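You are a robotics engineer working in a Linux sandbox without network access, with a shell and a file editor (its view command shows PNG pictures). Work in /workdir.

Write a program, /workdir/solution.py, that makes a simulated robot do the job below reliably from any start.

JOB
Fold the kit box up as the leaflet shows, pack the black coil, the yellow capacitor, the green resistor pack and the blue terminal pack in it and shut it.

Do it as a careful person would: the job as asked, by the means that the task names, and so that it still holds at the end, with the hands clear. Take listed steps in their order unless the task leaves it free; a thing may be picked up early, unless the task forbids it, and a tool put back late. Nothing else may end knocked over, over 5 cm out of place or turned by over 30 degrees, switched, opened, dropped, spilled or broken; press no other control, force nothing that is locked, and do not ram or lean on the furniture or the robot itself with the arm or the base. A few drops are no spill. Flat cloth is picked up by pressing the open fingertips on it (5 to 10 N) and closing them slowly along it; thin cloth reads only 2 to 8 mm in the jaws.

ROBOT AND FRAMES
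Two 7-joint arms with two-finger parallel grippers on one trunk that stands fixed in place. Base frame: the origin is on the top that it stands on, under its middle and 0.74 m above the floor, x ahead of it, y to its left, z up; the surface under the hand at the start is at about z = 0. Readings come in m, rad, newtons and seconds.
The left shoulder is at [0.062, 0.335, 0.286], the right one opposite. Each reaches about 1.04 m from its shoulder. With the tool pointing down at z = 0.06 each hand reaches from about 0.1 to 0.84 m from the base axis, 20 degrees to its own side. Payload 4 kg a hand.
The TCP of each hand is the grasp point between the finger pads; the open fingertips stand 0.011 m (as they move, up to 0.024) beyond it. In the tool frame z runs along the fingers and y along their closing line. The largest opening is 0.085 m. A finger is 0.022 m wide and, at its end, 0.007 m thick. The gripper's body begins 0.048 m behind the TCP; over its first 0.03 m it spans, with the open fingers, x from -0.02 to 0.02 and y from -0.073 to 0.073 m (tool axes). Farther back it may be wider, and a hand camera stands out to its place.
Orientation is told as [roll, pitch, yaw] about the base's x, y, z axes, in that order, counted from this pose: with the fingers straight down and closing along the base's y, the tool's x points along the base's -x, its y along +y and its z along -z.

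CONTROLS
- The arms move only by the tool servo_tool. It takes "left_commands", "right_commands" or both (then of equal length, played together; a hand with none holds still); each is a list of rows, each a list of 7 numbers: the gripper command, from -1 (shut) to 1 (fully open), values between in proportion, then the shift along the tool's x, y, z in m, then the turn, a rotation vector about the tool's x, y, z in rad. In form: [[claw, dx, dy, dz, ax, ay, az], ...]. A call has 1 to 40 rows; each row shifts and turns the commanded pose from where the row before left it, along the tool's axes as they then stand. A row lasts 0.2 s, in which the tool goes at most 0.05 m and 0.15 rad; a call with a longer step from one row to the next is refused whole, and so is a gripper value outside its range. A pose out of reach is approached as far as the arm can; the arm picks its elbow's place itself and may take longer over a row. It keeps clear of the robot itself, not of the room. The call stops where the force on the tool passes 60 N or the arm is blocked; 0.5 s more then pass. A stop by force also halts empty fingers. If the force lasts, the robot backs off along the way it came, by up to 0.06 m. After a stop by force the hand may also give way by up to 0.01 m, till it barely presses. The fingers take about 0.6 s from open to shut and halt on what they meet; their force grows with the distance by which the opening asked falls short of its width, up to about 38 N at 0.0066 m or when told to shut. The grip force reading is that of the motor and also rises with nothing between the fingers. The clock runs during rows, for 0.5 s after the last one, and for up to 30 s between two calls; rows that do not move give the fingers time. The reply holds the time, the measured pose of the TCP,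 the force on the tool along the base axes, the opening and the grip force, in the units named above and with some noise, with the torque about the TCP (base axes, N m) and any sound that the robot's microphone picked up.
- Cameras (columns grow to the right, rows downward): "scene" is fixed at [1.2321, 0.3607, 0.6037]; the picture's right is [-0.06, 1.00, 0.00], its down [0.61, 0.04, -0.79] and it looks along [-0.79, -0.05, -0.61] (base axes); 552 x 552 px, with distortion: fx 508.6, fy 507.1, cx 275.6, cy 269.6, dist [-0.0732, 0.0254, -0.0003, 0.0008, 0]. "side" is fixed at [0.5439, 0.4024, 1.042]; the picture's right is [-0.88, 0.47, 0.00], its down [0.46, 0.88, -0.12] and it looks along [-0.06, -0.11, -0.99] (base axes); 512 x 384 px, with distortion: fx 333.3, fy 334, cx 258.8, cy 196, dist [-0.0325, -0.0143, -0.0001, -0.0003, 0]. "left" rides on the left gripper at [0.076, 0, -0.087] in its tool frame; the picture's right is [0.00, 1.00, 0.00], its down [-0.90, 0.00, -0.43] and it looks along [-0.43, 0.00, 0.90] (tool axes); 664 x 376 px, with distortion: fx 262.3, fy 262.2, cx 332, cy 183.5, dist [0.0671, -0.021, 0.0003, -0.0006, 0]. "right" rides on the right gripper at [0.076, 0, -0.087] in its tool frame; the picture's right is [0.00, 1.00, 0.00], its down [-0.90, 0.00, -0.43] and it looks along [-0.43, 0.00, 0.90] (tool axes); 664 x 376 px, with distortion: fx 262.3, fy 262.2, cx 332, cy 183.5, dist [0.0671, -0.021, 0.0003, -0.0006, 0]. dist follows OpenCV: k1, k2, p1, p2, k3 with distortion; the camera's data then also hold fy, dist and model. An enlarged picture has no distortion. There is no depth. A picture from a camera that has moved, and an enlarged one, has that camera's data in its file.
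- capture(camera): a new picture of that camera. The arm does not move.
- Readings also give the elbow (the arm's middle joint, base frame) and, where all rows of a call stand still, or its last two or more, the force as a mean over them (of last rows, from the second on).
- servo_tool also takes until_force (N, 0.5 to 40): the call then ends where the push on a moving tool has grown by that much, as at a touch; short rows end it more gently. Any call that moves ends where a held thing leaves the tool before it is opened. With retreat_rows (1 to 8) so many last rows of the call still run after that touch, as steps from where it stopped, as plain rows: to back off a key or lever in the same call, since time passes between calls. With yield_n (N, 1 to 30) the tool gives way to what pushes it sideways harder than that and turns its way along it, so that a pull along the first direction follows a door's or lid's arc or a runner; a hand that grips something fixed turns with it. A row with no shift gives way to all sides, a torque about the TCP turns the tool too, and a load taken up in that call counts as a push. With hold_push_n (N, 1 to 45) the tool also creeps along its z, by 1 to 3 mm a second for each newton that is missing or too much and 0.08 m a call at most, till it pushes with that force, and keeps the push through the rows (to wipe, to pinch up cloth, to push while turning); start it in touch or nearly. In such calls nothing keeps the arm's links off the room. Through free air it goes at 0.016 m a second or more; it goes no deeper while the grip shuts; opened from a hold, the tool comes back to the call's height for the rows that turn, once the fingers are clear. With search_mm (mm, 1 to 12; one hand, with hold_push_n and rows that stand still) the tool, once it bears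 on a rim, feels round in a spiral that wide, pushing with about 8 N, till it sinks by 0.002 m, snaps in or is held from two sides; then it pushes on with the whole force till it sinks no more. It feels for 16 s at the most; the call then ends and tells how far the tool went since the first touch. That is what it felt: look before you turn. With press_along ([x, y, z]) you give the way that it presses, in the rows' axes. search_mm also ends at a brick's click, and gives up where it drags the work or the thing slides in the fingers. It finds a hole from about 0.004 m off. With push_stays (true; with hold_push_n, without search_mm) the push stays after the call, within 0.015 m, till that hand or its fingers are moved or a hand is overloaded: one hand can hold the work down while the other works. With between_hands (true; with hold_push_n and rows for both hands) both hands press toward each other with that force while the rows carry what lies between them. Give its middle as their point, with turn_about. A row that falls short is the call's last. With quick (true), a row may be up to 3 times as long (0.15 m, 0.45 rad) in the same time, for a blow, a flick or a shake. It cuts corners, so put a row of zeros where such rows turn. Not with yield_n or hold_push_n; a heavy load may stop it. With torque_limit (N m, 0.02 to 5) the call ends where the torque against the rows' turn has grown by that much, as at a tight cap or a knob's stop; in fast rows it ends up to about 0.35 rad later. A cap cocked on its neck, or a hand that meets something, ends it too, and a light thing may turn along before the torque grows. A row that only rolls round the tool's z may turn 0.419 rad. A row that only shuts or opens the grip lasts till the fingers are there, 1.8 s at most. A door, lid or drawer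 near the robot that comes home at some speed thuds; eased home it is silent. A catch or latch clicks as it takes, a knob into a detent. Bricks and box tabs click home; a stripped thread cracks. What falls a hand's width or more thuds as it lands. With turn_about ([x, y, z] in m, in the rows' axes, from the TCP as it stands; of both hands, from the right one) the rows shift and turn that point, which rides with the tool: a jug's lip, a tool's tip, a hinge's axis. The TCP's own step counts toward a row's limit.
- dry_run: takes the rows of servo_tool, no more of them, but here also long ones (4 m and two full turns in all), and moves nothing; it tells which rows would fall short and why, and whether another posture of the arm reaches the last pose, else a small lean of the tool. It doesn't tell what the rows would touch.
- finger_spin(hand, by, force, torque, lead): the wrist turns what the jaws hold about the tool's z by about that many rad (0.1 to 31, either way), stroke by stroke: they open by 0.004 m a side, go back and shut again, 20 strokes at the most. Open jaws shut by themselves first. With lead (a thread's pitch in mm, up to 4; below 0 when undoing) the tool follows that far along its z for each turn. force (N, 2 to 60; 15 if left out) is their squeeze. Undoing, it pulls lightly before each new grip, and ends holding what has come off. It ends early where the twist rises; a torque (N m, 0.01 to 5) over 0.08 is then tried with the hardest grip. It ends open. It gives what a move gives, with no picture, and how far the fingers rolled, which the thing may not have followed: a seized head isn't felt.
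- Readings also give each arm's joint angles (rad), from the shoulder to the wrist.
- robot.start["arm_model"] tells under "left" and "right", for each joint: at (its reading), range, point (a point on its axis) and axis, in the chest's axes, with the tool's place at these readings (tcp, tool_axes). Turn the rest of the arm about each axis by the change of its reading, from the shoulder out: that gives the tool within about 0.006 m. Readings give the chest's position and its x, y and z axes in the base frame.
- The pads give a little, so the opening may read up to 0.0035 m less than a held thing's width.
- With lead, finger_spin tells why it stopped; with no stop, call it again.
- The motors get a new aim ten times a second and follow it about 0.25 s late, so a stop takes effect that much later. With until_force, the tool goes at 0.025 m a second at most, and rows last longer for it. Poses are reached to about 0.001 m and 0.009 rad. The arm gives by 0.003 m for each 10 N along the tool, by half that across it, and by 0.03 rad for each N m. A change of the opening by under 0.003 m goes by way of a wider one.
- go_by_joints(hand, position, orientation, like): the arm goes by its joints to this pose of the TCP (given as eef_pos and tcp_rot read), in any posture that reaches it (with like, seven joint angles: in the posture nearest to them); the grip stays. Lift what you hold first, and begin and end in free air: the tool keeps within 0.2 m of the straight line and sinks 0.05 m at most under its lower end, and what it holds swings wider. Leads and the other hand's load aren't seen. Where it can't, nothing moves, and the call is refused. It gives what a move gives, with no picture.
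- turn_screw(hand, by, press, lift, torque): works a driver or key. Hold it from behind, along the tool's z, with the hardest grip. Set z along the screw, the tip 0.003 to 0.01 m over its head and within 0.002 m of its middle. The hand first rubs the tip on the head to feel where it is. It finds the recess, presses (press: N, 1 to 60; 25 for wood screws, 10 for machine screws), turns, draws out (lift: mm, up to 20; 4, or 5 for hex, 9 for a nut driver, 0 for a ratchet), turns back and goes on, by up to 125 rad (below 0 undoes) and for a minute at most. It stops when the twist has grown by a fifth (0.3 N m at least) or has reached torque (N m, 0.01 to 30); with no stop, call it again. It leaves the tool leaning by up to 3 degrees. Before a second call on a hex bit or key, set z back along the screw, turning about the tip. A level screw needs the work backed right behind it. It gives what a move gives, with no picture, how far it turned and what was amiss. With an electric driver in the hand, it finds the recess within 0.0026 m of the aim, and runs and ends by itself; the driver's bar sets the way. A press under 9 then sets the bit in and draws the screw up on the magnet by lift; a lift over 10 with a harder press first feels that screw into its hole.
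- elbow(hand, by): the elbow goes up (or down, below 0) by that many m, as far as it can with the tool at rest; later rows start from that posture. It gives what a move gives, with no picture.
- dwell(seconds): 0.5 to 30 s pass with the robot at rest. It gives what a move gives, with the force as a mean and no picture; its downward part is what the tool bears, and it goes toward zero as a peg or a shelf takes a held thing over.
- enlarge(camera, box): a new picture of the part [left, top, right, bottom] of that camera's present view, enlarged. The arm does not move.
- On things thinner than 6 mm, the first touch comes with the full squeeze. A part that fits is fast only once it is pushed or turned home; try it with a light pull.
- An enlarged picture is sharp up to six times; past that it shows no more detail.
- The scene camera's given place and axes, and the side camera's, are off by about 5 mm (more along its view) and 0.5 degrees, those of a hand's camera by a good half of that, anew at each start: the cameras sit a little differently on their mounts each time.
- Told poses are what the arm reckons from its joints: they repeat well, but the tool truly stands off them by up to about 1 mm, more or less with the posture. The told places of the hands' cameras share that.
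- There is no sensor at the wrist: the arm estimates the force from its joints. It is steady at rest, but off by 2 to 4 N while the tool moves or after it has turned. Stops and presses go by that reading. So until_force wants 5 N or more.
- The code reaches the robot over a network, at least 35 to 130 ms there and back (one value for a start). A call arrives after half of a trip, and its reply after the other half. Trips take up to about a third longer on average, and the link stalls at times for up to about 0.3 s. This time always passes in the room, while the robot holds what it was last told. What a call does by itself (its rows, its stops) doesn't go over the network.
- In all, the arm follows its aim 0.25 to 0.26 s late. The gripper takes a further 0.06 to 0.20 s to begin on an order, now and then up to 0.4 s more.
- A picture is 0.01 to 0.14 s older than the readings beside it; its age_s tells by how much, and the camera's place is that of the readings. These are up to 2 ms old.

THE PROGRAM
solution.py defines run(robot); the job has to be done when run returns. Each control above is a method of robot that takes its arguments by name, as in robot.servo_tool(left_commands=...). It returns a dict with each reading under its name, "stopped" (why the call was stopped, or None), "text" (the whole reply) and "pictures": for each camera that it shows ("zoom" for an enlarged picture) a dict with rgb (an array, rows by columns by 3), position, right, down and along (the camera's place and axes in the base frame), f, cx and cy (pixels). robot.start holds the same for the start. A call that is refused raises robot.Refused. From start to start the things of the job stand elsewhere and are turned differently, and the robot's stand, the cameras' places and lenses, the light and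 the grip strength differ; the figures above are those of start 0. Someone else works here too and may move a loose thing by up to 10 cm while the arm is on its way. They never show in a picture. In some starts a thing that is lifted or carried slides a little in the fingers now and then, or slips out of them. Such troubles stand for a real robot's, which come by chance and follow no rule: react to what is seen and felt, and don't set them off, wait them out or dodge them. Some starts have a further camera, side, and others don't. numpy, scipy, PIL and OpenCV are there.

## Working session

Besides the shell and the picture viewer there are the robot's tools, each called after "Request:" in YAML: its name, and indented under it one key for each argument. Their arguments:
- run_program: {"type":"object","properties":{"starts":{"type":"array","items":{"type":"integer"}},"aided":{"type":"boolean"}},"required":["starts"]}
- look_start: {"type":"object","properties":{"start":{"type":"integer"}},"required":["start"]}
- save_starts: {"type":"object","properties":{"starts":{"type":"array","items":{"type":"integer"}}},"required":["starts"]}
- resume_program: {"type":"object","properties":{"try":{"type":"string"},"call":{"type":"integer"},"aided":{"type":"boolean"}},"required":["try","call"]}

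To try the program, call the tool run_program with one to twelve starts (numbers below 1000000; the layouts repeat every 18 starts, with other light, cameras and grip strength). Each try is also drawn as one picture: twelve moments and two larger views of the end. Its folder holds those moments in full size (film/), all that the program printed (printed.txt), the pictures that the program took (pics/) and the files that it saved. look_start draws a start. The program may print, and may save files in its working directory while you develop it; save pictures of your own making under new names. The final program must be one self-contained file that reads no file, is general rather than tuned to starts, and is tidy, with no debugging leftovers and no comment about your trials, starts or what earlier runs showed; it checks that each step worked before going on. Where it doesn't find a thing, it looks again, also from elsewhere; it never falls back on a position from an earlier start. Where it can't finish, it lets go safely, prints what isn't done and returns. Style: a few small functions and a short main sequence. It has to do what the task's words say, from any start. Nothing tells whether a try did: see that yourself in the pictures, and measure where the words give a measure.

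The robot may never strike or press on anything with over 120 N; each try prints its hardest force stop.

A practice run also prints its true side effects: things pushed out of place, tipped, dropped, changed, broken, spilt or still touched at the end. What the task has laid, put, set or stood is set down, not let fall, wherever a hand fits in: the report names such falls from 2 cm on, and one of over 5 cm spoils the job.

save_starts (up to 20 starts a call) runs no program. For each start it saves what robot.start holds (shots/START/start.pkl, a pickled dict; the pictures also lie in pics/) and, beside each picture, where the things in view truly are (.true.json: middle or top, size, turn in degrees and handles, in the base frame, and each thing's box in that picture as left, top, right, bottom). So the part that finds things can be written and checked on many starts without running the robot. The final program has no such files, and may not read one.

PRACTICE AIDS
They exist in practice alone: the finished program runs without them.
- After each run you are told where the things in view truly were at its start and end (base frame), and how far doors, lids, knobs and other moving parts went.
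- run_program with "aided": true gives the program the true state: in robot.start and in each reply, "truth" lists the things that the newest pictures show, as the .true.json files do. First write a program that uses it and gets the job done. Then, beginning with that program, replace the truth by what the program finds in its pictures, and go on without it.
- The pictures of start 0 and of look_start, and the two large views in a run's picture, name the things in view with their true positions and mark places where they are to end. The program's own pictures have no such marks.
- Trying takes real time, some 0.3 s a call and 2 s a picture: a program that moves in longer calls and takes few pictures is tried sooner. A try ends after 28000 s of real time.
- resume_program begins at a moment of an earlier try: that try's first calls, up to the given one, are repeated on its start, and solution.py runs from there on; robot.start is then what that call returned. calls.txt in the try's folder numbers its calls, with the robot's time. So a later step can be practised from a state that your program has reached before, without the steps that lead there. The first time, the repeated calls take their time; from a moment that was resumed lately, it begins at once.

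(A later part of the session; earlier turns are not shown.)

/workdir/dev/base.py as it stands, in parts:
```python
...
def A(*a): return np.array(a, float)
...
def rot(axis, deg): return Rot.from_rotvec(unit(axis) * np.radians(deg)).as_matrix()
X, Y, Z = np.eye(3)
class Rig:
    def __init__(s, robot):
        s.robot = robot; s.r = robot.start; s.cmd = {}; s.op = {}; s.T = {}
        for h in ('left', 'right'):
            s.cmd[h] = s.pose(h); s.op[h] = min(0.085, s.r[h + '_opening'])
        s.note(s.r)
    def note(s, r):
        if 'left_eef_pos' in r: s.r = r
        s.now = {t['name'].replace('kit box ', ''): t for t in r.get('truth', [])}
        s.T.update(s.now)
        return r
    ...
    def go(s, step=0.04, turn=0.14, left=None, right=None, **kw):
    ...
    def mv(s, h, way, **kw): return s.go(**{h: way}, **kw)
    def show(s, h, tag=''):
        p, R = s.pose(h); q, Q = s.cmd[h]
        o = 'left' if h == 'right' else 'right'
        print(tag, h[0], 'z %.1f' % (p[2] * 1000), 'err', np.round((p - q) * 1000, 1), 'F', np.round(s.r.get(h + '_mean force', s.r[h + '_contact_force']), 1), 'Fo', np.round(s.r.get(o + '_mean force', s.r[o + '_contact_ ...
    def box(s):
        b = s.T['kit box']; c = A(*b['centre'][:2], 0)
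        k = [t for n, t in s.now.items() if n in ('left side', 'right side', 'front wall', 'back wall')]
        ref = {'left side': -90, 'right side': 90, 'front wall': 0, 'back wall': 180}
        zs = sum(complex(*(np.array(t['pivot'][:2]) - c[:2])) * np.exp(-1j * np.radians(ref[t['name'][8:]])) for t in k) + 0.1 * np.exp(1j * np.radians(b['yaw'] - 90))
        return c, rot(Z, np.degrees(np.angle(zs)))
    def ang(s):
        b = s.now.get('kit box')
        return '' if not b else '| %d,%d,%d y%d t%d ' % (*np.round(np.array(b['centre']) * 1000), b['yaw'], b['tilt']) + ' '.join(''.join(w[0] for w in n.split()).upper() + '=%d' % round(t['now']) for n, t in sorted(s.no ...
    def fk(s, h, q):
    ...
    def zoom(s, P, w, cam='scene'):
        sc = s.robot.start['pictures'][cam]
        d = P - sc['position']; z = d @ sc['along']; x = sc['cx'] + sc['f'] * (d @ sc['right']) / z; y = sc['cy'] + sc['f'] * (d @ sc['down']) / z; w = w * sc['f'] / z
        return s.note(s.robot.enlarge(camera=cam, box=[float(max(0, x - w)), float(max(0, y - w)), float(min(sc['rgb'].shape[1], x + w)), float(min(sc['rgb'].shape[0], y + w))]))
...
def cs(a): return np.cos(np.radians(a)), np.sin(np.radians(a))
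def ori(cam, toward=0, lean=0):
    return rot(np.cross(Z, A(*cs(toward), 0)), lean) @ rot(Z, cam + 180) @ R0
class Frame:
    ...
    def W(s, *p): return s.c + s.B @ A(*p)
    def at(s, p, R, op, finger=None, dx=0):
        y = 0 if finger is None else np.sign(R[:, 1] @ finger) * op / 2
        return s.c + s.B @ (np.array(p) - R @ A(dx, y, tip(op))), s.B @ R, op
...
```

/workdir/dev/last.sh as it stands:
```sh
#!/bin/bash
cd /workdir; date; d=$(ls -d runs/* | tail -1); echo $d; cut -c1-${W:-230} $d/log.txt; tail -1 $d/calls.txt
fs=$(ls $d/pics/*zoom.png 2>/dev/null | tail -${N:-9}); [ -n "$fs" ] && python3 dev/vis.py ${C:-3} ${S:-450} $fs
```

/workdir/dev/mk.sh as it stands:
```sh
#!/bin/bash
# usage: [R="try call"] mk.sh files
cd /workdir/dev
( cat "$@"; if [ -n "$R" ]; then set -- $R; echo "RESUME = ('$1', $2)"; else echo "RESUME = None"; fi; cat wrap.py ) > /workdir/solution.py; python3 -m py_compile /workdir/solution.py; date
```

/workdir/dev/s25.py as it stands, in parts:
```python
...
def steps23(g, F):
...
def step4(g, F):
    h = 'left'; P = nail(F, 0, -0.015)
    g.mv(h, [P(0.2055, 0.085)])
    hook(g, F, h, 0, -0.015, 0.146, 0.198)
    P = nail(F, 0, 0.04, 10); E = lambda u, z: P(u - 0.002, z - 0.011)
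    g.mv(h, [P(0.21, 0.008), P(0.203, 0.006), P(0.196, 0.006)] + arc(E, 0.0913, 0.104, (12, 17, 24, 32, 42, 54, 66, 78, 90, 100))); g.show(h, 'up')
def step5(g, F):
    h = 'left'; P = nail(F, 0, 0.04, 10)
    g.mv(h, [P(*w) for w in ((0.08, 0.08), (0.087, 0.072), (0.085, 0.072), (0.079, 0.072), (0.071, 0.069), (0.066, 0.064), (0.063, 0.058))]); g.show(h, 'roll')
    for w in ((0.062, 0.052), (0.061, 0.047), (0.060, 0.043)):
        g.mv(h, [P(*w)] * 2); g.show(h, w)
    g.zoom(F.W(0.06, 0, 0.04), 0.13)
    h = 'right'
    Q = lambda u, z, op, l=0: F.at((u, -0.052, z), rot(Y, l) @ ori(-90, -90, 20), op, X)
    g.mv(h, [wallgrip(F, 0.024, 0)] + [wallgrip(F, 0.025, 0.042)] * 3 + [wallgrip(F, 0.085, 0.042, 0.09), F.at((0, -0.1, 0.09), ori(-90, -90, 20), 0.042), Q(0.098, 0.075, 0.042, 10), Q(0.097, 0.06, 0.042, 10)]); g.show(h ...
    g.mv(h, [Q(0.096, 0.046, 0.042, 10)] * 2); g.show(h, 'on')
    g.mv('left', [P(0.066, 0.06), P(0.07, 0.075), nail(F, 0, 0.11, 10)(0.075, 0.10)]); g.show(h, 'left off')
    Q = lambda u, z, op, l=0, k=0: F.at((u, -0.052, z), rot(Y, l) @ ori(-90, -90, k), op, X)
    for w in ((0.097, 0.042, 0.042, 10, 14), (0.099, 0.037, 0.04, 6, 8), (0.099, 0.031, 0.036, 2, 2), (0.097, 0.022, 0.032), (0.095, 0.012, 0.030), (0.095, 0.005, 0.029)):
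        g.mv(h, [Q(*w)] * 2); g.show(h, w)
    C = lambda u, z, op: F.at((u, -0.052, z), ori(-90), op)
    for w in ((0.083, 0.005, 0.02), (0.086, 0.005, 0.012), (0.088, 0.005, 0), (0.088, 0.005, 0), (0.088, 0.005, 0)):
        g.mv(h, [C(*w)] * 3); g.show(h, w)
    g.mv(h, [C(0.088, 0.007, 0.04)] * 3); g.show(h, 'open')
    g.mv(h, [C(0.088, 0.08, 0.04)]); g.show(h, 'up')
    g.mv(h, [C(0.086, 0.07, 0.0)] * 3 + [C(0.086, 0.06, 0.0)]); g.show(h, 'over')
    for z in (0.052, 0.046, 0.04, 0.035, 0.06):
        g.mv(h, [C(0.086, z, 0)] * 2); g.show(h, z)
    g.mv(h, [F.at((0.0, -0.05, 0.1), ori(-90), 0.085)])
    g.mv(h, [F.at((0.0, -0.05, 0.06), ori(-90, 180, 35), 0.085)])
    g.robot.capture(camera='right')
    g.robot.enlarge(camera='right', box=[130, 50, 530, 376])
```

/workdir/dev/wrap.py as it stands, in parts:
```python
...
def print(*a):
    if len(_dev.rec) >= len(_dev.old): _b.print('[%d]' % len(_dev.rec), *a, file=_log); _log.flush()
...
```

View /workdir/tmp/a.png

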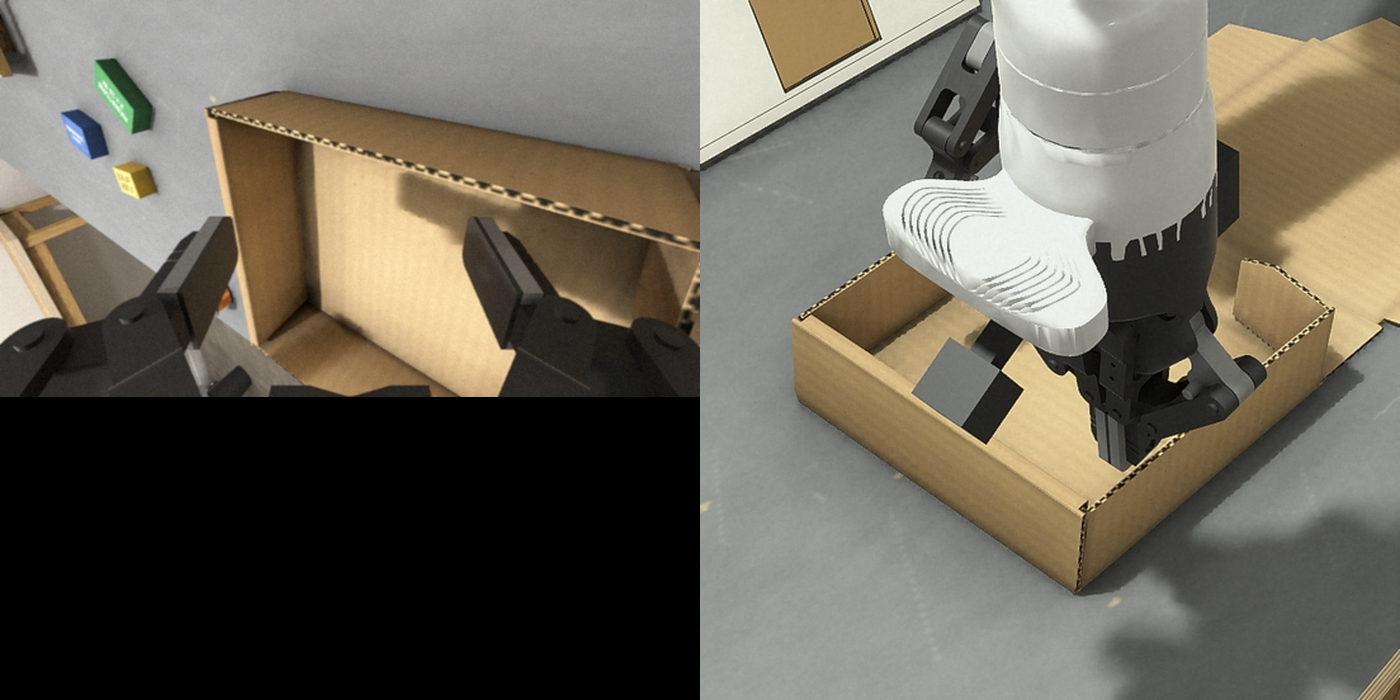

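```bash
cd /workdir/dev; python3 - <<'E'
s=open('s25.py').read()
i=s.index("    for w in ((0.097, 0.042, 0.042, 10, 14)")
s=s[:i]+'''    g.mv(h, [Q(*w) for w in ((0.097, 0.042, 0.042, 10, 14), (0.099, 0.037, 0.04, 6, 8), (0.099, 0.031, 0.036, 2, 2), (0.098, 0.026, 0.034), (0.097, 0.022, 0.032), (0.096, 0.017, 0.031), (0.095, 0.012, 0.030), (0.095, 0.006, 0.029))]); g.show(h, 'deep')
    C = lambda u, z, op: F.at((u, -0.052, z), ori(-90), op)
    g.mv(h, [C(0.083, 0.006, 0.02)] * 2 + [C(0.086, 0.006, 0.012)] * 2 + [C(0.088, 0.006, 0)] * 4); g.show(h, 'squeeze')
    g.mv(h, [C(0.088, 0.007, 0.03)] * 3 + [C(0.088, 0.066, 0.03)] + [C(0.087, 0.066, 0.0)] * 3 + [C(0.087, 0.055, 0), C(0.086, 0.046, 0), C(0.084, 0.037, 0), C(0.084, 0.037, 0)]); g.show(h, 'press')
    g.mv(h, [C(0.087, 0.055, 0), C(0.088, 0.07, 0.0)]); g.show(h, 'up')
'''
open('s25.py','w').write(s)
E
cat > s68.py <<'E'
def lidframe(b, f):
    """lid hinge point, direction along the lid, inner normal"""
    c, s = cs(b + f)
    return A(-0.0913 - 0.0511 * cs(b)[0], 0, 0.0015 + 0.0511 * cs(b)[1]), A(-c, 0, s), A(s, 0, c)
def pitched(F, deg):
    R = rot(Y, deg); return Frame(F.W(*(A(0.0928, 0, 0) - R @ A(0.0928, 0, 0))), F.B @ R)
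def step6(g, F):
    C = lambda F, z, op: F.at((0.088, -0.02, z), ori(-90, -90, 25), op)
    def L(pitch, b, f, v, op):
        H, e, n = lidframe(b, f)
        return pitched(F, pitch).at(H + 0.06 * e + v * Y, np.array([-e, n, -Y]).T, op)
    g.go(right=[C(F, 0.07, 0.04)] * 2 + [C(F, 0.022, 0.04)] + [C(F, 0.022, 0)] * 4, left=[F.at((-0.05, 0.2, 0.18), ori(0, 90, 30), 0.06)]); g.show('right', 'grip')
    g.go(right=[C(pitched(F, a), 0.022, 0) for a in (4, 9, 15, 21, 24)], left=[L(24, -4, -2, 0.16, 0.06)]); g.show('right', 'pitch'); g.show('left')
    print(g.r['left_joint angles'], g.r['right_joint angles'])
    g.zoom(F.W(-0.1, 0, 0.08), 0.25)
    g.mv('left', [L(24, -4, -2, 0.063, 0.06)] + [L(24, -4, -2, 0.06, 0)] * 5); g.show('left', 'grip')
    P = pitched(F, 24)
    g.mv('right', [C(P, 0.022, 0.04)] * 3 + [C(P, 0.08, 0.04), F.at((0.1, -0.15, 0.3), ori(-45), 0.04)]); g.show('left', 'free')
    for w in ((20, 10, 8), (15, 25, 25), (11, 40, 45), (10, 55, 60), (11, 68, 72), (13, 78, 80)):
        g.mv('left', [L(*w, 0.06, 0)]); g.show('left', w)
        if w[1] in (40, 78): g.zoom(F.W(-0.05, 0, 0.08), 0.22); print(g.r['left_joint angles'])
    for w in ((11, 62, 66), (8, 48, 52), (6, 36, 38)):
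        g.mv('left', [L(*w, 0.06, 0)]); g.show('left', w)
    g.mv('left', [L(6, 36, 38, 0.06, 0.04)] * 4 + [L(6, 36, 38, 0.16, 0.04)]); g.show('left', 'off')
    g.zoom(F.W(-0.05, 0, 0.08), 0.22)
E
cat > e4.py <<'E'
def run(robot):
    g = Rig(robot); F = Frame(*g.box())
    g.zoom(F.W(0.03, 0, 0.0), 0.14)
    steps23(g, F)
    g.zoom(F.W(0.03, 0, 0.04), 0.16)
    step4(g, F)
    step5(g, F)
    g.zoom(F.W(-0.1, 0, 0.04), 0.2); F = Frame(*g.box())
    step6(g, F)
E
python3 - <<'E'
s=open('/workdir/dev/base.py').read()
s=s.replace("and 'back ear' not in n)","and not (s.locked and ('front' in n or 'side' in n or 'top' in n or 'inner' in n)) and (s.locked or 'back ear' not in n))")
s=s.replace("class Rig:\n","class Rig:\n    locked = False\n")
open('/workdir/dev/base.py','w').write(s)
E
sed -i 's/    step6(g, F)/    g.locked = True; step6(g, F)/' e4.py
R="021_start13 39" ./mk.sh base.py s25.py s68.py e4.py
```

```text
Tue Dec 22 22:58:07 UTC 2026
```

Request:
resume_program:
  try: "021_start13"
  call: 39
  aided: true

```text
start 13: the program ran to its end; ended at 147 s after 24 calls; force stops 0; side effects: none; picture: runs/025_start13/film.png
truly, at the start (base frame, m): kit box middle [0.428, 0.177, 0.002], turned 86.0 degrees; black coil middle [0.666, 0.323, 0.011], turned -84.0 degrees; kit box inside top [0.426, 0.177, 0.003], turned 86.0 degrees; yellow capacitor middle [0.771, 0.206, 0.011], turned -178.0 degrees; green resistor pack middle [0.731, 0.107, 0.009], turned -41.0 degrees; blue terminal pack middle [0.886, 0.166, 0.011], turned 166.0 degrees; leaflet middle [0.405, -0.159, 0.133], turned 173.0 degrees; kit box right side middle [0.437, 0.289, 0.002], turned to 0.0 degrees (shut 90.0, open 0.0); kit box left side middle [0.419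, 0.065, 0.002], turned to 0.0 degrees (shut 90.0, open 0.0); kit box right back ear middle [0.32, 0.298, 0.002], turned to 0.0 degrees (shut 90.0, open 0.0); kit box left back ear middle [0.303, 0.074, 0.002], turned to 0.0 degrees (shut 90.0, open 0.0); kit box right front ear middle [0.554, 0.28, 0.002], turned to -0.0 degrees (shut 90.0, open 0.0); kit box left front ear middle [0.536, 0.056, 0.002], turned to -0.0 degrees (shut 90.0, open 0.0); kit box back wall middle [0.311, 0.186, 0.002], turned to -0.0 degrees (shut 90.0, open 0.0); kit box left lid wing middle [0.188, 0.093, 0.002], turned to 0.0 degrees (shut 90.0, open 0.0); kit box right lid wing middle [0.204, 0.297, 0.002], turned to 0.0 degrees (shut 90.0, open 0.0)
truly, at the end (base frame, m): kit box middle [0.46, 0.173, 0.002], turned 78.0 degrees; black coil middle [0.666, 0.323, 0.011], turned -84.0 degrees; kit box inside top [0.458, 0.174, 0.003], turned 78.0 degrees; yellow capacitor middle [0.771, 0.206, 0.011], turned -178.0 degrees; green resistor pack middle [0.731, 0.107, 0.009], turned -41.0 degrees; blue terminal pack middle [0.886, 0.166, 0.011], turned 166.0 degrees; kit box right lid wing middle [0.293, 0.314, 0.079], turned to 0.1 degrees (shut 90.0, open 0.0); kit box lid middle [0.273, 0.214, 0.077], turned to 52.6 degrees (shut 90.0, open 0.0); kit box right back ear middle [0.382, 0.25, 0.028], turned to 81.5 degrees (shut 90.0, open 0.0); kit box lid flap middle [0.215, 0.226, 0.166], turned to 0.0 degrees (shut 90.0, open 0.0); kit box back wall middle [0.345, 0.198, 0.003], turned to 3.6 degrees (shut 90.0, open 0.0); kit box right side middle [0.478, 0.258, 0.027], turned to 88.8 degrees (shut 90.0, open 0.0); kit box left back ear middle [0.358, 0.135, 0.028], turned to 82.9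 degrees (shut 90.0, open 0.0); kit box left lid wing middle [0.25, 0.115, 0.079], turned to 0.0 degrees (shut 90.0, open 0.0); kit box wall top middle [0.546, 0.154, 0.053], turned to 84.2 degrees (shut 90.0, open 0.0); kit box left side middle [0.441, 0.088, 0.027], turned to 88.9 degrees (shut 90.0, open 0.0)
truly, parts that move: kit box right side turns from 90 (shut) to 0 (open) degrees: 0 at the start, 0 to 90 on the way, 88.8 at the end; kit box left side turns from 90 (shut) to 0 (open) degrees: 0 at the start, 0 to 90 on the way, 88.9 at the end; kit box right back ear turns from 90 (shut) to 0 (open) degrees: 0 at the start, 0 to 90.7 on the way, 81.5 at the end; kit box left back ear turns from 90 (shut) to 0 (open) degrees: 0 at the start, 0 to 83.6 on the way, 82.9 at the end; kit box right front ear turns from 90 (shut) to 0 (open) degrees: -0 at the start, -0 to 113.6 on the way, 89.8 at the end; kit box left front ear turns from 90 (shut) to 0 (open) degrees: -0 at the start, -0 to 102.2 on the way, 89.6 at the end; kit box back wall turns from 90 (shut) to 0 (open) degrees: -0 at the start, -2.2 to 19.1 on the way, 3.6 at the end; kit box left lid wing turns from 90 (shut) to 0 (open) degrees: 0 at the start, 0 to 0 on the way, 0 at the end
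```

```bash
cd /workdir; N=4 C=2 S=550 dev/last.sh
```

```text
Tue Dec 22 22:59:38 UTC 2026
runs/025_start13
[39] on r z 73.5 err [0.8 0.1 3. ] F [4.7 1.2 4.5] Fo [ 5. -4. 25.] op 42.1 | 428,181,2 y86 t0 FW=91 IW=12 LFE=102 LS=89 RFE=114 RS=89 WT=80
[40] left off r z 72.8 err [ 0.6 -0.2  2.3] F [4.2 0.6 5.2] Fo [ 2. -6. -3.] op 42.1 | 428,181,2 y86 t0 FW=91 IW=18 LFE=99 LS=87 RFE=113 RS=88 WT=76
[41] deep r z 33.1 err [1.5 0.  3.1] F [ 6.1 -0.8  9.8] Fo [ 1. -3. -1.] op 28.8 | 432,183,2 y86 t0 FW=89 IW=58 LFE=90 LS=90 RFE=90 RS=90 WT=97
[42] squeeze r z 33.0 err [0.8 0.3 2.6] F [4.4 0.4 9.2] Fo [ 2. -4. -2.] op 9.4 | 430,184,2 y85 t0 FW=90 IW=108 LFE=90 LS=88 RFE=90 RS=88 WT=72
[43]    NOTE heard click, click
[43] press r z 78.1 err [ 3.9  0.2 16.7] F [ 2.7 -3.1 25.8] Fo [ 4. -5. -3.] op 0.0 | 431,184,2 y85 t0 FW=90 IW=95 LFE=90 LS=89 RFE=90 RS=89 WT=84
[44] up r z 95.2 err [ 0.6 -0.5  0.8] F [ 4.2 -0.2  3.3] Fo [ 4. -6. -3.] op 0.0 | 430,183,2 y85 t0 FW=90 IW=94 LFE=90 LS=89 RFE=90 RS=89 WT=85
[46] grip r z 45.6 err [0.  0.4 1.5] F [4.2 0.1 4.6] Fo [ 3. -7. -4.] op 9.7 | 429,183,2 y85 t0 LBE=83 RBE=81
[47] pitch r z 43.5 err [ 0.3 -0.   1.2] F [ 3.7 -0.2  2.8] Fo [-0. -3. -3.] op 9.7 | 438,183,38 y85 t23 L=-2 RBE=81
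[47]  l z 112.3 err [-0.3 -0.4  0. ] F [-0.4 -2.9 -3.4] Fo [ 4. -0.  3.] op 59.8 | 438,183,38 y85 t23 L=-2 RBE=81
[47] [-1.19, 1.269, -0.267, 1.82, -0.374, 1.539, 1.002] [0.726, 1.21, 0.559, 0.908, -1.129, 1.419, -1.834]
[49] grip l z 112.2 err [ 0.1 -0.8 -0.1] F [ 1.2 -3.2 -3.3] Fo [ 4. -1.  3.] op 2.9 | 438,183,38 y85 t23 BW=-2 L=-3 RBE=81
[50] free l z 112.2 err [ 0.2 -0.8 -0.1] F [-0.2 -3.8 -1.9] Fo [6. 0. 5.] op 2.9 | 438,183,38 y85 t24 BW=-2 LBE=83 L=-3 RBE=81
[51] (20, 10, 8) l z 127.1 err [-0.  -0.8  0.2] F [ 1.2 -1.6 -4. ] Fo [ 6. -0.  5.] op 3.2 | 437,183,34 y86 t21 BW=7 LBE=83 L=10 RBE=81
[52] (15, 25, 25) l z 136.2 err [ 0.3 -0.4 -0.1] F [ 1.  -3.2 -2.8] Fo [ 6. -1.  4.] op 3.2 | 438,184,29 y86 t18 BW=12 LBE=83 L=34 RBE=81
[53] (11, 40, 45) l z 135.4 err [ 0.5 -0.4 -0.6] F [-0.8 -1.2 -1.2] Fo [ 6. -0.  4.] op 3.2 | 444,182,27 y85 t16 BW=12 LBE=83 L=68 RBE=81
[54] [-0.726, 1.173, -0.005, 1.976, -0.761, 1.566, -0.103]
[55] (10, 55, 60) l z 128.9 err [ 0.2  0.  -0. ] F [-0.2 -0.1 -1.6] Fo [ 6. -0.  4.] op 3.2 | 453,181,29 y85 t17 BW=11 LBE=83 L=97 RBE=81
[56] (11, 68, 72) l z 117.2 err [-0.3 -0.7  1.3] F [-2.1 -1.   3.3] Fo [6. 0. 5.] op 3.2 | 464,180,31 y85 t19 BW=12 LBE=83 L=118 RBE=91
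[57] (13, 78, 80) l z 113.3 err [ 0.3 -0.7  9.9] F [-8.   1.6 21.4] Fo [6. 0. 4.] op 12.2 | 485,176,26 y85 t15 BW=19 LBE=83 L=109 RBE=89 RLW=-1
[58] [-0.478, 1.246, 0.152, 1.738, -0.979, 1.787, -1.375]
[59] (11, 62, 66) l z 124.8 err [-0.2  0.1 -0. ] F [0.3 0.4 0.1] Fo [ 6. -0.  4.] op 3.2 | 458,181,31 y85 t19 BW=12 LBE=83 L=109 RBE=82
[60] (8, 48, 52) l z 126.1 err [-0.2  0.3 -0.4] F [ 0.3 -0.7 -1.8] Fo [ 6. -0.  4.] op 2.9 | 447,183,25 y85 t15 BW=9 LBE=83 L=84 RBE=82
[61] (6, 36, 38) l z 113.5 err [ 0.3  0.1 -0.5] F [-0.8 -1.9 -3.5] Fo [ 6. -0.  4.] op 2.9 | 440,183,20 y85 t12 BW=6 LBE=83 L=62 RBE=82
[62] off l z 114.5 err [-0.3 -0.4  0.5] F [ 0.4 -2.1 -2.3] Fo [ 6. -0.  4.] op 40.0 | 460,173,2 y78 t0 BW=4 LBE=83 L=53 RBE=82
63 146.6 s enlarge
```

View /workdir/tmp/a.png

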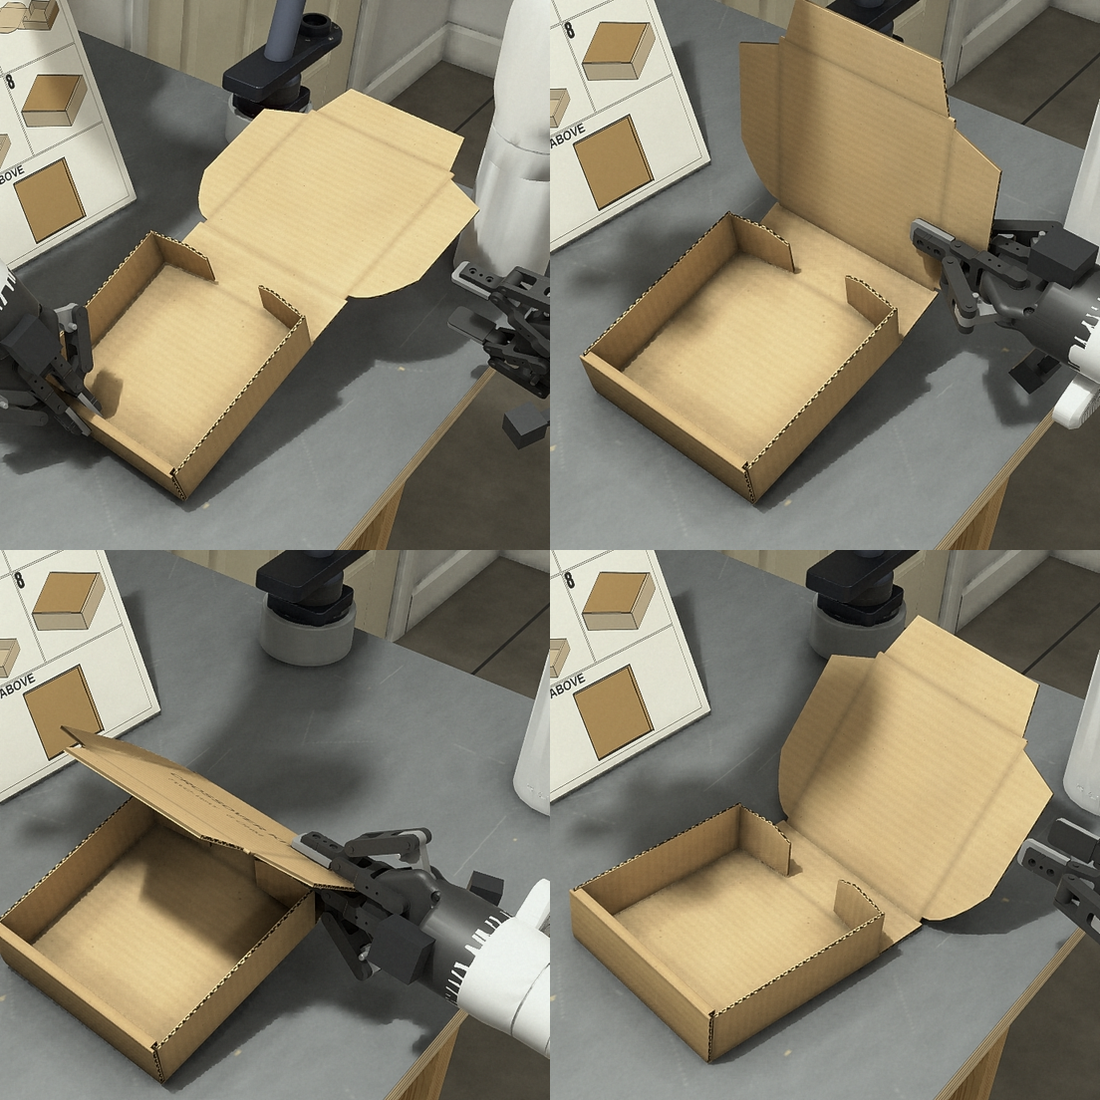

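```bash
cd /workdir/dev; cat > s68.py <<'E'
def fold(F, point, axis, deg):
    R = rot(axis, deg); return Frame(F.W(*(point - R @ point)), F.B @ R)
def pitched(F, deg): return fold(F, A(0.0928, 0, 0), Y, deg)
def lid(F, b, f): return fold(fold(F, A(-0.0913, 0, 0.0015), Y, b), A(-0.1424, 0, 0.0015), Y, f)
def flap(L, a): return fold(L, A(-0.316, 0, 0.0015), Y, a)
def wing(L, sg, a): return fold(L, A(0, sg * 0.0822, 0.0015), sg * X, a)
def axes(x, z): return np.array([x, np.cross(z, x), z]).T
def frontgrip(F, z, op): return F.at((0.088, -0.02, z), ori(-90, -90, 25), op)
def step6(g, F):
    C = lambda p: frontgrip(pitched(F, p), 0.022, 0)
    L = lambda p, b, f, v=0.06, op=0: lid(pitched(F, p), b, f).at((-0.21, v, 0.0015), axes(X, -Y), op)
    g.go(right=[frontgrip(F, 0.07, 0.04)] * 2 + [frontgrip(F, 0.022, 0.04)] + [C(0)] * 4, left=[F.at((-0.05, 0.2, 0.18), ori(0, 90, 30), 0.06)]); g.show('right', 'grip')
    g.go(right=[C(a) for a in (4, 9, 15, 21, 24)], left=[L(24, -2, -2, 0.16, 0.06)]); g.show('right', 'pitch')
    g.zoom(F.W(-0.1, 0, 0.15), 0.22)
    g.mv('left', [L(24, -2, -2, 0.063, 0.06)] + [L(24, -2, -2)] * 5); g.show('left', 'grip')
    for ws in (((0, 15), (0, 30), (0, 45)), ((12, 40), (24, 35), (36, 30), (48, 27)), ((60, 25), (70, 25), (80, 25)), ((88, 25),), ((94, 20),), ((80, 20), (66, 18), (52, 16), (41, 15))):
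        g.mv('left', [L(24, *w) for w in ws]); g.show('left', ws[-1])
    g.mv('left', [L(24, 41, 15, 0.06, 0.05)] * 4 + [L(24, 41, 15, 0.145, 0.05)]); g.show('left', 'off')
def step7(g, F):
    D = lid(pitched(F, 24), 41, 15); h = 'left'
    L = lambda a, v=0.05, op=0.002: flap(D, a).at((-0.344, v, 0.0015), axes(X, -Y), op)
    g.mv(h, [L(0, 0.145, 0.06), L(0, 0.05, 0.06)] + [L(0)] * 5); g.show(h, 'flap')
    for ws in ((15, 30, 45), (60, 75, 90), (100,), (85, 70, 55, 45)):
        g.mv(h, [L(a) for a in ws]); g.show(h, ws[-1])
        if ws[-1] == 100: g.zoom(F.W(-0.1, 0, 0.2), 0.22); print(g.r['left_joint angles'])
    g.mv(h, [L(45, 0.05, 0.04)] * 4 + [L(45, 0.15, 0.04)]); g.show(h, 'off')
    for sg in (1, -1):
        W = lambda a, u=-0.27, op=0.002: wing(D, sg, a).at((u, sg * 0.112, 0.0015), axes(sg * Y, X), op)
        g.mv(h, [W(0, -0.36, 0.06), W(0, -0.27, 0.06)] + [W(0)] * 5); g.show(h, 'wing')
        for ws in ((15, 30, 45, 60, 75, 90), (100, 110), (95, 80, 65, 50)):
            g.mv(h, [W(a) for a in ws]); g.show(h, ws[-1])
            if ws[-1] == 110: g.zoom(F.W(-0.1, 0, 0.2), 0.22); print(g.r['left_joint angles'])
        g.mv(h, [W(50, op=0.025)] * 4 + [W(50, -0.38, 0.025)]); g.show(h, 'off')
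    g.mv('right', [frontgrip(pitched(F, a), 0.022, 0) for a in (18, 12, 6, 2, 0, 0)] + [frontgrip(F, 0.022, 0.04)] * 3 + [frontgrip(F, 0.1, 0.04)]); g.show('right', 'down')
    g.zoom(F.W(-0.08, 0, 0.08), 0.22)
E
R="025_start13 45" ./mk.sh base.py s25.py s68.py e4.py
```

```text
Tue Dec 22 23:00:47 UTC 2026
```

Request:
resume_program:
  try: "025_start13"
  call: 45
  aided: true

```text
start 13: the program ran to its end; ended at 140 s after 11 calls; force stops 0; side effects: kit front is still touched; kit inner is still touched; picture: runs/026_start13/film.png
truly, at the start (base frame, m): kit box middle [0.428, 0.177, 0.002], turned 86.0 degrees; black coil middle [0.666, 0.323, 0.011], turned -84.0 degrees; kit box inside top [0.426, 0.177, 0.003], turned 86.0 degrees; yellow capacitor middle [0.771, 0.206, 0.011], turned -178.0 degrees; green resistor pack middle [0.731, 0.107, 0.009], turned -41.0 degrees; blue terminal pack middle [0.886, 0.166, 0.011], turned 166.0 degrees; leaflet middle [0.405, -0.159, 0.133], turned 173.0 degrees; kit box right side middle [0.437, 0.289, 0.002], turned to 0.0 degrees (shut 90.0, open 0.0); kit box left side middle [0.419, 0.065, 0.002], turned to 0.0 degrees (shut 90.0, open 0.0); kit box right back ear middle [0.32, 0.298, 0.002], turned to 0.0 degrees (shut 90.0, open 0.0); kit box left back ear middle [0.303, 0.074, 0.002], turned to 0.0 degrees (shut 90.0, open 0.0); kit box right front ear middle [0.554, 0.28, 0.002], turned to -0.0 degrees (shut 90.0, open 0.0); kit box left front ear middle [0.536, 0.056, 0.002], turned to -0.0 degrees (shut 90.0, open 0.0); kit box back wall middle [0.311, 0.186, 0.002], turned to -0.0 degrees (shut 90.0, open 0.0); kit box left lid wing middle [0.188, 0.093, 0.002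], turned to 0.0 degrees (shut 90.0, open 0.0); kit box right lid wing middle [0.204, 0.297, 0.002], turned to 0.0 degrees (shut 90.0, open 0.0)
truly, at the end (base frame, m): kit box middle [0.438, 0.183, 0.039], turned 85.0 degrees; black coil middle [0.666, 0.323, 0.011], turned -84.0 degrees; kit box inside top [0.437, 0.183, 0.041], turned 85.0 degrees; yellow capacitor middle [0.771, 0.206, 0.011], turned -178.0 degrees; green resistor pack middle [0.731, 0.107, 0.009], turned -41.0 degrees; blue terminal pack middle [0.886, 0.166, 0.011], turned 166.0 degrees; kit box wall top middle [0.539, 0.175, 0.051], turned to 84.2 degrees (shut 90.0, open 0.0); kit box left front ear middle [0.524, 0.118, 0.027], turned to 89.6 degrees (shut 90.0, open 0.0); kit box inner wall middle [0.526, 0.176, 0.029], turned to 96.3 degrees (shut 90.0, open 0.0); kit box front wall middle [0.532, 0.175, 0.026], turned to 89.6 degrees (shut 90.0, open 0.0); kit box right lid wing middle [0.32, 0.295, 0.209], turned to -0.2 degrees (shut 90.0, open 0.0); kit box right front ear middle [0.534, 0.233, 0.028], turned to 89.6 degrees (shut 90.0, open 0.0); kit box left side middle [0.441, 0.096, 0.062], turned to 89.0 degrees (shut 90.0, open 0.0); kit box right back ear middle [0.37, 0.247, 0.099], turned to 85.0 degrees (shut 90.0, open 0.0); kit box right side middle [0.455, 0.269, 0.062], turned to 88.9 degrees (shut 90.0, open 0.0); kit box lid middle [0.312, 0.193, 0.205], turned to 13.6 degrees (shut 90.0, open 0.0)
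truly, parts that move: kit box right side turns from 90 (shut) to 0 (open) degrees: 0 at the start, 0 to 90 on the way, 88.9 at the end; kit box left side turns from 90 (shut) to 0 (open) degrees: 0 at the start, 0 to 90 on the way, 89 at the end; kit box right back ear turns from 90 (shut) to 0 (open) degrees: 0 at the start, 0 to 90 on the way, 85 at the end; kit box left back ear turns from 90 (shut) to 0 (open) degrees: 0 at the start, 0 to 83.6 on the way, 82.9 at the end; kit box right front ear turns from 90 (shut) to 0 (open) degrees: -0 at the start, -0 to 113.6 on the way, 89.6 at the end; kit box left front ear turns from 90 (shut) to 0 (open) degrees: -0 at the start, -0 to 102.2 on the way, 89.6 at the end; kit box back wall turns from 90 (shut) to 0 (open) degrees: -0 at the start, -1.3 to 43.1 on the way, 43 at the end; kit box left lid wing turns from 90 (shut) to 0 (open) degrees: 0 at the start, 0 to 0 on the way, 0 at the end
```

```bash
cd /workdir; N=4 C=2 S=550 dev/last.sh
```

```text
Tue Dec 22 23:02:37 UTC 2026
runs/026_start13
[46] grip r z 45.3 err [0.8 0.2 1.2] F [ 4.1 -0.3  4.2] Fo [ 3. -7. -3.] op 9.7 | 430,183,2 y85 t0 LBE=83 RBE=81
[47] pitch r z 43.8 err [0.6 0.7 1.5] F [ 4.1 -0.5  2.2] Fo [ 1. -4. -2.] op 9.7 | 438,183,39 y85 t23 L=-2 RBE=81
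[49] grip l z 118.2 err [-0.2 -0.5 -0.3] F [ 1.2 -3.4 -3.4] Fo [ 4. -1.  2.] op 2.9 | 438,183,39 y85 t24 BW=-1 L=-2 RBE=81
[50] (0, 45) l z 160.5 err [ 0.6 -0.4  0.4] F [ 0.2 -0.8 -1.9] Fo [ 4. -0.  3.] op 3.2 | 438,183,37 y85 t23 BW=7 L=39 RBE=81
[51] (48, 27) l z 191.8 err [-0.7 -0.4  0.2] F [-3.5 -0.6  0.2] Fo [ 8. -1.  2.] op 3.2 | 440,183,40 y85 t25 BW=43 L=32 RBE=85
[52] (80, 25) l z 178.0 err [-0.3 -0.3 -0.4] F [-0.2 -2.4  0.9] Fo [ 6. -0.  2.] op 3.2 | 438,184,39 y85 t24 L=26 RBE=89
[53] (88, 25) l z 168.8 err [-0.3 -1.1 -0.9] F [-0.1 -0.5 -1.1] Fo [ 6. -0.  2.] op 2.9 | 439,183,39 y85 t24 L=26 RBE=90
[54] (94, 20) l z 166.7 err [-1.  -0.6  0.1] F [-3.6 -1.2  2.9] Fo [ 8. -0.  2.] op 3.2 | 440,183,39 y85 t24 L=24 RBE=90
[55] (41, 15) l z 189.4 err [ 0.1 -0.7  0.3] F [ 1.6 -4.1 -6.4] Fo [4. 2. 2.] op 2.9 | 438,184,39 y85 t24 BW=43 L=14 RBE=85
[56] off l z 188.7 err [-0.1 -0.2 -0.4] F [ 0.9 -2.2 -2.9] Fo [4. 1. 2.] op 50.0 | 438,183,39 y85 t23 L=14 RBE=85
56 140.2 s servo_tool
```

View /workdir/tmp/a.png

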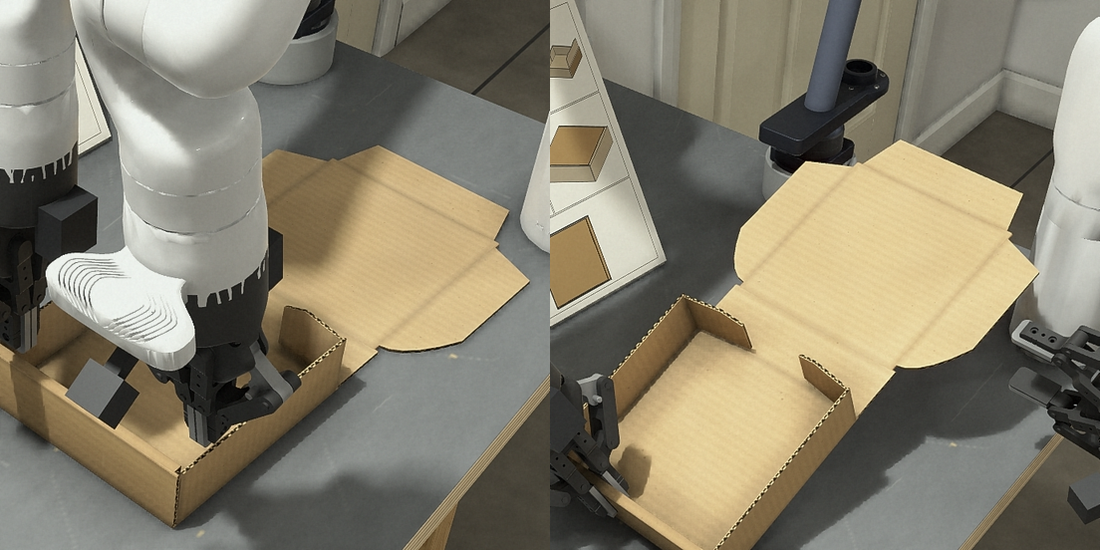

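```bash
cd /workdir/dev; cat >> e4.py <<'E'
    g.zoom(F.W(-0.1, 0, 0.24), 0.15)
    step7(g, F)
E
R="026_start13 56" ./mk.sh base.py s25.py s68.py e4.py
```

```text
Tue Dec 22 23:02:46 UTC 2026
```

Request:
resume_program:
  try: "026_start13"
  call: 56
  aided: true

```text
start 13: the program ran to its end; ended at 185 s after 22 calls; force stops 0; side effects: none; picture: runs/027_start13/film.png
truly, at the start (base frame, m): kit box middle [0.428, 0.177, 0.002], turned 86.0 degrees; black coil middle [0.666, 0.323, 0.011], turned -84.0 degrees; kit box inside top [0.426, 0.177, 0.003], turned 86.0 degrees; yellow capacitor middle [0.771, 0.206, 0.011], turned -178.0 degrees; green resistor pack middle [0.731, 0.107, 0.009], turned -41.0 degrees; blue terminal pack middle [0.886, 0.166, 0.011], turned 166.0 degrees; leaflet middle [0.405, -0.159, 0.133], turned 173.0 degrees; kit box right side middle [0.437, 0.289, 0.002], turned to 0.0 degrees (shut 90.0, open 0.0); kit box left side middle [0.419, 0.065, 0.002], turned to 0.0 degrees (shut 90.0, open 0.0); kit box right back ear middle [0.32, 0.298, 0.002], turned to 0.0 degrees (shut 90.0, open 0.0); kit box left back ear middle [0.303, 0.074, 0.002], turned to 0.0 degrees (shut 90.0, open 0.0); kit box right front ear middle [0.554, 0.28, 0.002], turned to -0.0 degrees (shut 90.0, open 0.0); kit box left front ear middle [0.536, 0.056, 0.002], turned to -0.0 degrees (shut 90.0, open 0.0); kit box back wall middle [0.311, 0.186, 0.002], turned to -0.0 degrees (shut 90.0, open 0.0); kit box left lid wing middle [0.188, 0.093, 0.002], turned to 0.0 degrees (shut 90.0, open 0.0); kit box right lid wing middle [0.204, 0.297, 0.002], turned to 0.0 degrees (shut 90.0, open 0.0)
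truly, at the end (base frame, m): kit box middle [0.43, 0.184, 0.002], turned 85.0 degrees; black coil middle [0.666, 0.323, 0.011], turned -84.0 degrees; kit box inside top [0.428, 0.184, 0.003], turned 85.0 degrees; yellow capacitor middle [0.771, 0.206, 0.011], turned -178.0 degrees; green resistor pack middle [0.731, 0.107, 0.009], turned -41.0 degrees; blue terminal pack middle [0.886, 0.166, 0.011], turned 166.0 degrees; kit box wall top middle [0.518, 0.176, 0.053], turned to 83.0 degrees (shut 90.0, open 0.0); kit box inner wall middle [0.514, 0.176, 0.028], turned to 96.1 degrees (shut 90.0, open 0.0); kit box left front ear middle [0.513, 0.119, 0.028], turned to 89.6 degrees (shut 90.0, open 0.0); kit box front wall middle [0.521, 0.176, 0.027], turned to 89.5 degrees (shut 90.0, open 0.0); kit box right front ear middle [0.523, 0.233, 0.028], turned to 89.6 degrees (shut 90.0, open 0.0); kit box left side middle [0.422, 0.097, 0.027], turned to 88.9 degrees (shut 90.0, open 0.0); kit box right side middle [0.437, 0.27, 0.027], turned to 88.9 degrees (shut 90.0, open 0.0); kit box left back ear middle [0.334, 0.133, 0.028], turned to 83.7 degrees (shut 90.0, open 0.0); kit box right back ear middle [0.344, 0.25, 0.028], turned to 83.6 degrees (shut 90.0, open 0.0); kit box back wall middle [0.317, 0.193, 0.015], turned to 32.1 degrees (shut 90.0, open 0.0)
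truly, parts that move: kit box right side turns from 90 (shut) to 0 (open) degrees: 0 at the start, 0 to 89 on the way, 88.9 at the end; kit box left side turns from 90 (shut) to 0 (open) degrees: 0 at the start, 0 to 89 on the way, 88.9 at the end; kit box right back ear turns from 90 (shut) to 0 (open) degrees: 0 at the start, 0 to 90 on the way, 83.6 at the end; kit box left back ear turns from 90 (shut) to 0 (open) degrees: 0 at the start, 0 to 85.5 on the way, 83.7 at the end; kit box right front ear turns from 90 (shut) to 0 (open) degrees: -0 at the start, -0 to 89.6 on the way, 89.6 at the end; kit box left front ear turns from 90 (shut) to 0 (open) degrees: -0 at the start, -0 to 89.8 on the way, 89.6 at the end; kit box back wall turns from 90 (shut) to 0 (open) degrees: -0 at the start, -1.3 to 90.5 on the way, 32.1 at the end; kit box left lid wing turns from 90 (shut) to 0 (open) degrees: 0 at the start, 0 to 109.2 on the way, 49.8 at the end
```

```bash
cd /workdir; N=4 C=2 S=500 dev/last.sh
```

```text
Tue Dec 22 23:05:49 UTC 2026
runs/027_start13
[56] off l z 188.7 err [-0.1 -0.2 -0.4] F [ 0.9 -2.2 -2.9] Fo [4. 1. 2.] op 50.0 | 438,183,39 y85 t23 L=14 RBE=85
[58] flap l z 321.5 err [-0.1 -0.8  0.4] F [ 0.3 -1.7 -3.3] Fo [5. 1. 2.] op 3.2 | 438,183,39 y85 t23 LBE=85 L=16
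[59] 45 l z 316.2 err [ 0.6 -0.6 -0.3] F [ 1.3 -1.9 -2. ] Fo [4. 1. 2.] op 3.2 | 438,183,39 y85 t24 LBE=85 L=19 LF=43
[60] 90 l z 297.7 err [ 0.3 -0.8 -0.7] F [ 0.9  0.  -1.5] Fo [3. 2. 3.] op 3.2 | 438,183,39 y85 t24 LBE=85 L=19 LF=88
[61] 100 l z 293.0 err [-0.1 -0.8 -0.5] F [ 2.4  0.  -1. ] Fo [3. 2. 3.] op 3.2 | 438,183,40 y85 t24 LBE=85 L=19 LF=99
[62] [-0.606, 0.759, 0.105, 2.066, -0.846, 1.841, -1.756]
[63] 45 l z 315.9 err [ 0.2 -0.4 -0.6] F [ 0.9 -2.4 -1.3] Fo [4. 1. 3.] op 2.9 | 438,183,38 y85 t24 LBE=85 L=18 LF=44
[64] off l z 316.4 err [-0.2 -0.9 -0.1] F [ 0.7 -3.5 -1.1] Fo [4. 1. 3.] op 40.0 | 438,183,39 y85 t23 LBE=85 LF=44 RBE=85
[65] wing l z 272.7 err [ 0.1 -0.7  0.3] F [ 2.5 -3.8 -2.9] Fo [5. 0. 3.] op 3.2 | 438,183,39 y85 t24 LBE=85 L=17 LF=44
[66] 90 l z 278.1 err [ 0.1 -0.8  0.5] F [ 3.6 -5.1 -1.4] Fo [ 6. -1.  2.] op 4.7 | 439,183,38 y85 t23 LBE=85 L=14 LF=21 RLW=85
[67] 110 l z 277.6 err [ 0.1 -0.7  0.4] F [ 2.3 -3.7 -0.3] Fo [ 5. -1.  2.] op 3.2 | 438,183,38 y85 t23 LBE=86 L=13 LF=-7 RLW=108
[68] [-0.316, -0.131, -0.506, 2.077, -0.049, 1.011, 0.255]
[69] 50 l z 276.3 err [ 0.5 -0.7 -0. ] F [ 1.7 -4.3 -3. ] Fo [5. 1. 3.] op 3.2 | 438,183,38 y85 t23 LBE=85 L=15 LF=13 RLW=50
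[70] off l z 384.6 err [ 0.3 -1.   0.2] F [ 1.5 -3.7 -2.9] Fo [5. 1. 3.] op 24.8 | 438,183,38 y85 t23 LBE=85 LF=13 RBE=85 RLW=50
[71] wing l z 271.6 err [ 0.2 -0.9 -0.8] F [ 3.8 -3.  -1.5] Fo [5. 1. 4.] op 2.9 | 438,183,39 y85 t23 LBE=85 L=16 LF=13
[72] 90 l z 277.3 err [ 0.8 -1.  -0.3] F [ 2.5 -5.3 -3.3] Fo [5. 1. 4.] op 3.2 | 438,183,39 y85 t23 LBE=85 LLW=89 L=15 LF=13
[73] 110 l z 277.1 err [ 0.9 -0.1 -0.1] F [ 2.8 -5.9 -2.7] Fo [4. 1. 4.] op 3.2 | 438,183,38 y85 t23 LLW=109 L=15 LF=-8 RLW=50
[74] [0.206, 0.049, -0.571, 1.937, 0.159, 1.035, -1.108]
[75] 50 l z 276.1 err [ 0.5 -0.5 -0.2] F [ 3.7 -3.6 -0.6] Fo [4. 1. 3.] op 2.9 | 438,183,39 y85 t24 LBE=85 LLW=50 L=15 LF=11
[76] off l z 383.8 err [ 0.9  0.1 -0.6] F [ 2.3 -5.2 -4.3] Fo [3. 1. 3.] op 24.8 | 438,183,39 y85 t23 LBE=85 LLW=50 LF=11 RBE=85
[77] down r z 121.9 err [-0.2  0.   1.2] F [3.6 0.6 3.8] Fo [ 4. -4. -1.] op 40.3 | 430,184,2 y85 t0 BW=32 LBE=84 LF=11 RBE=84
78 184.8 s enlarge
```

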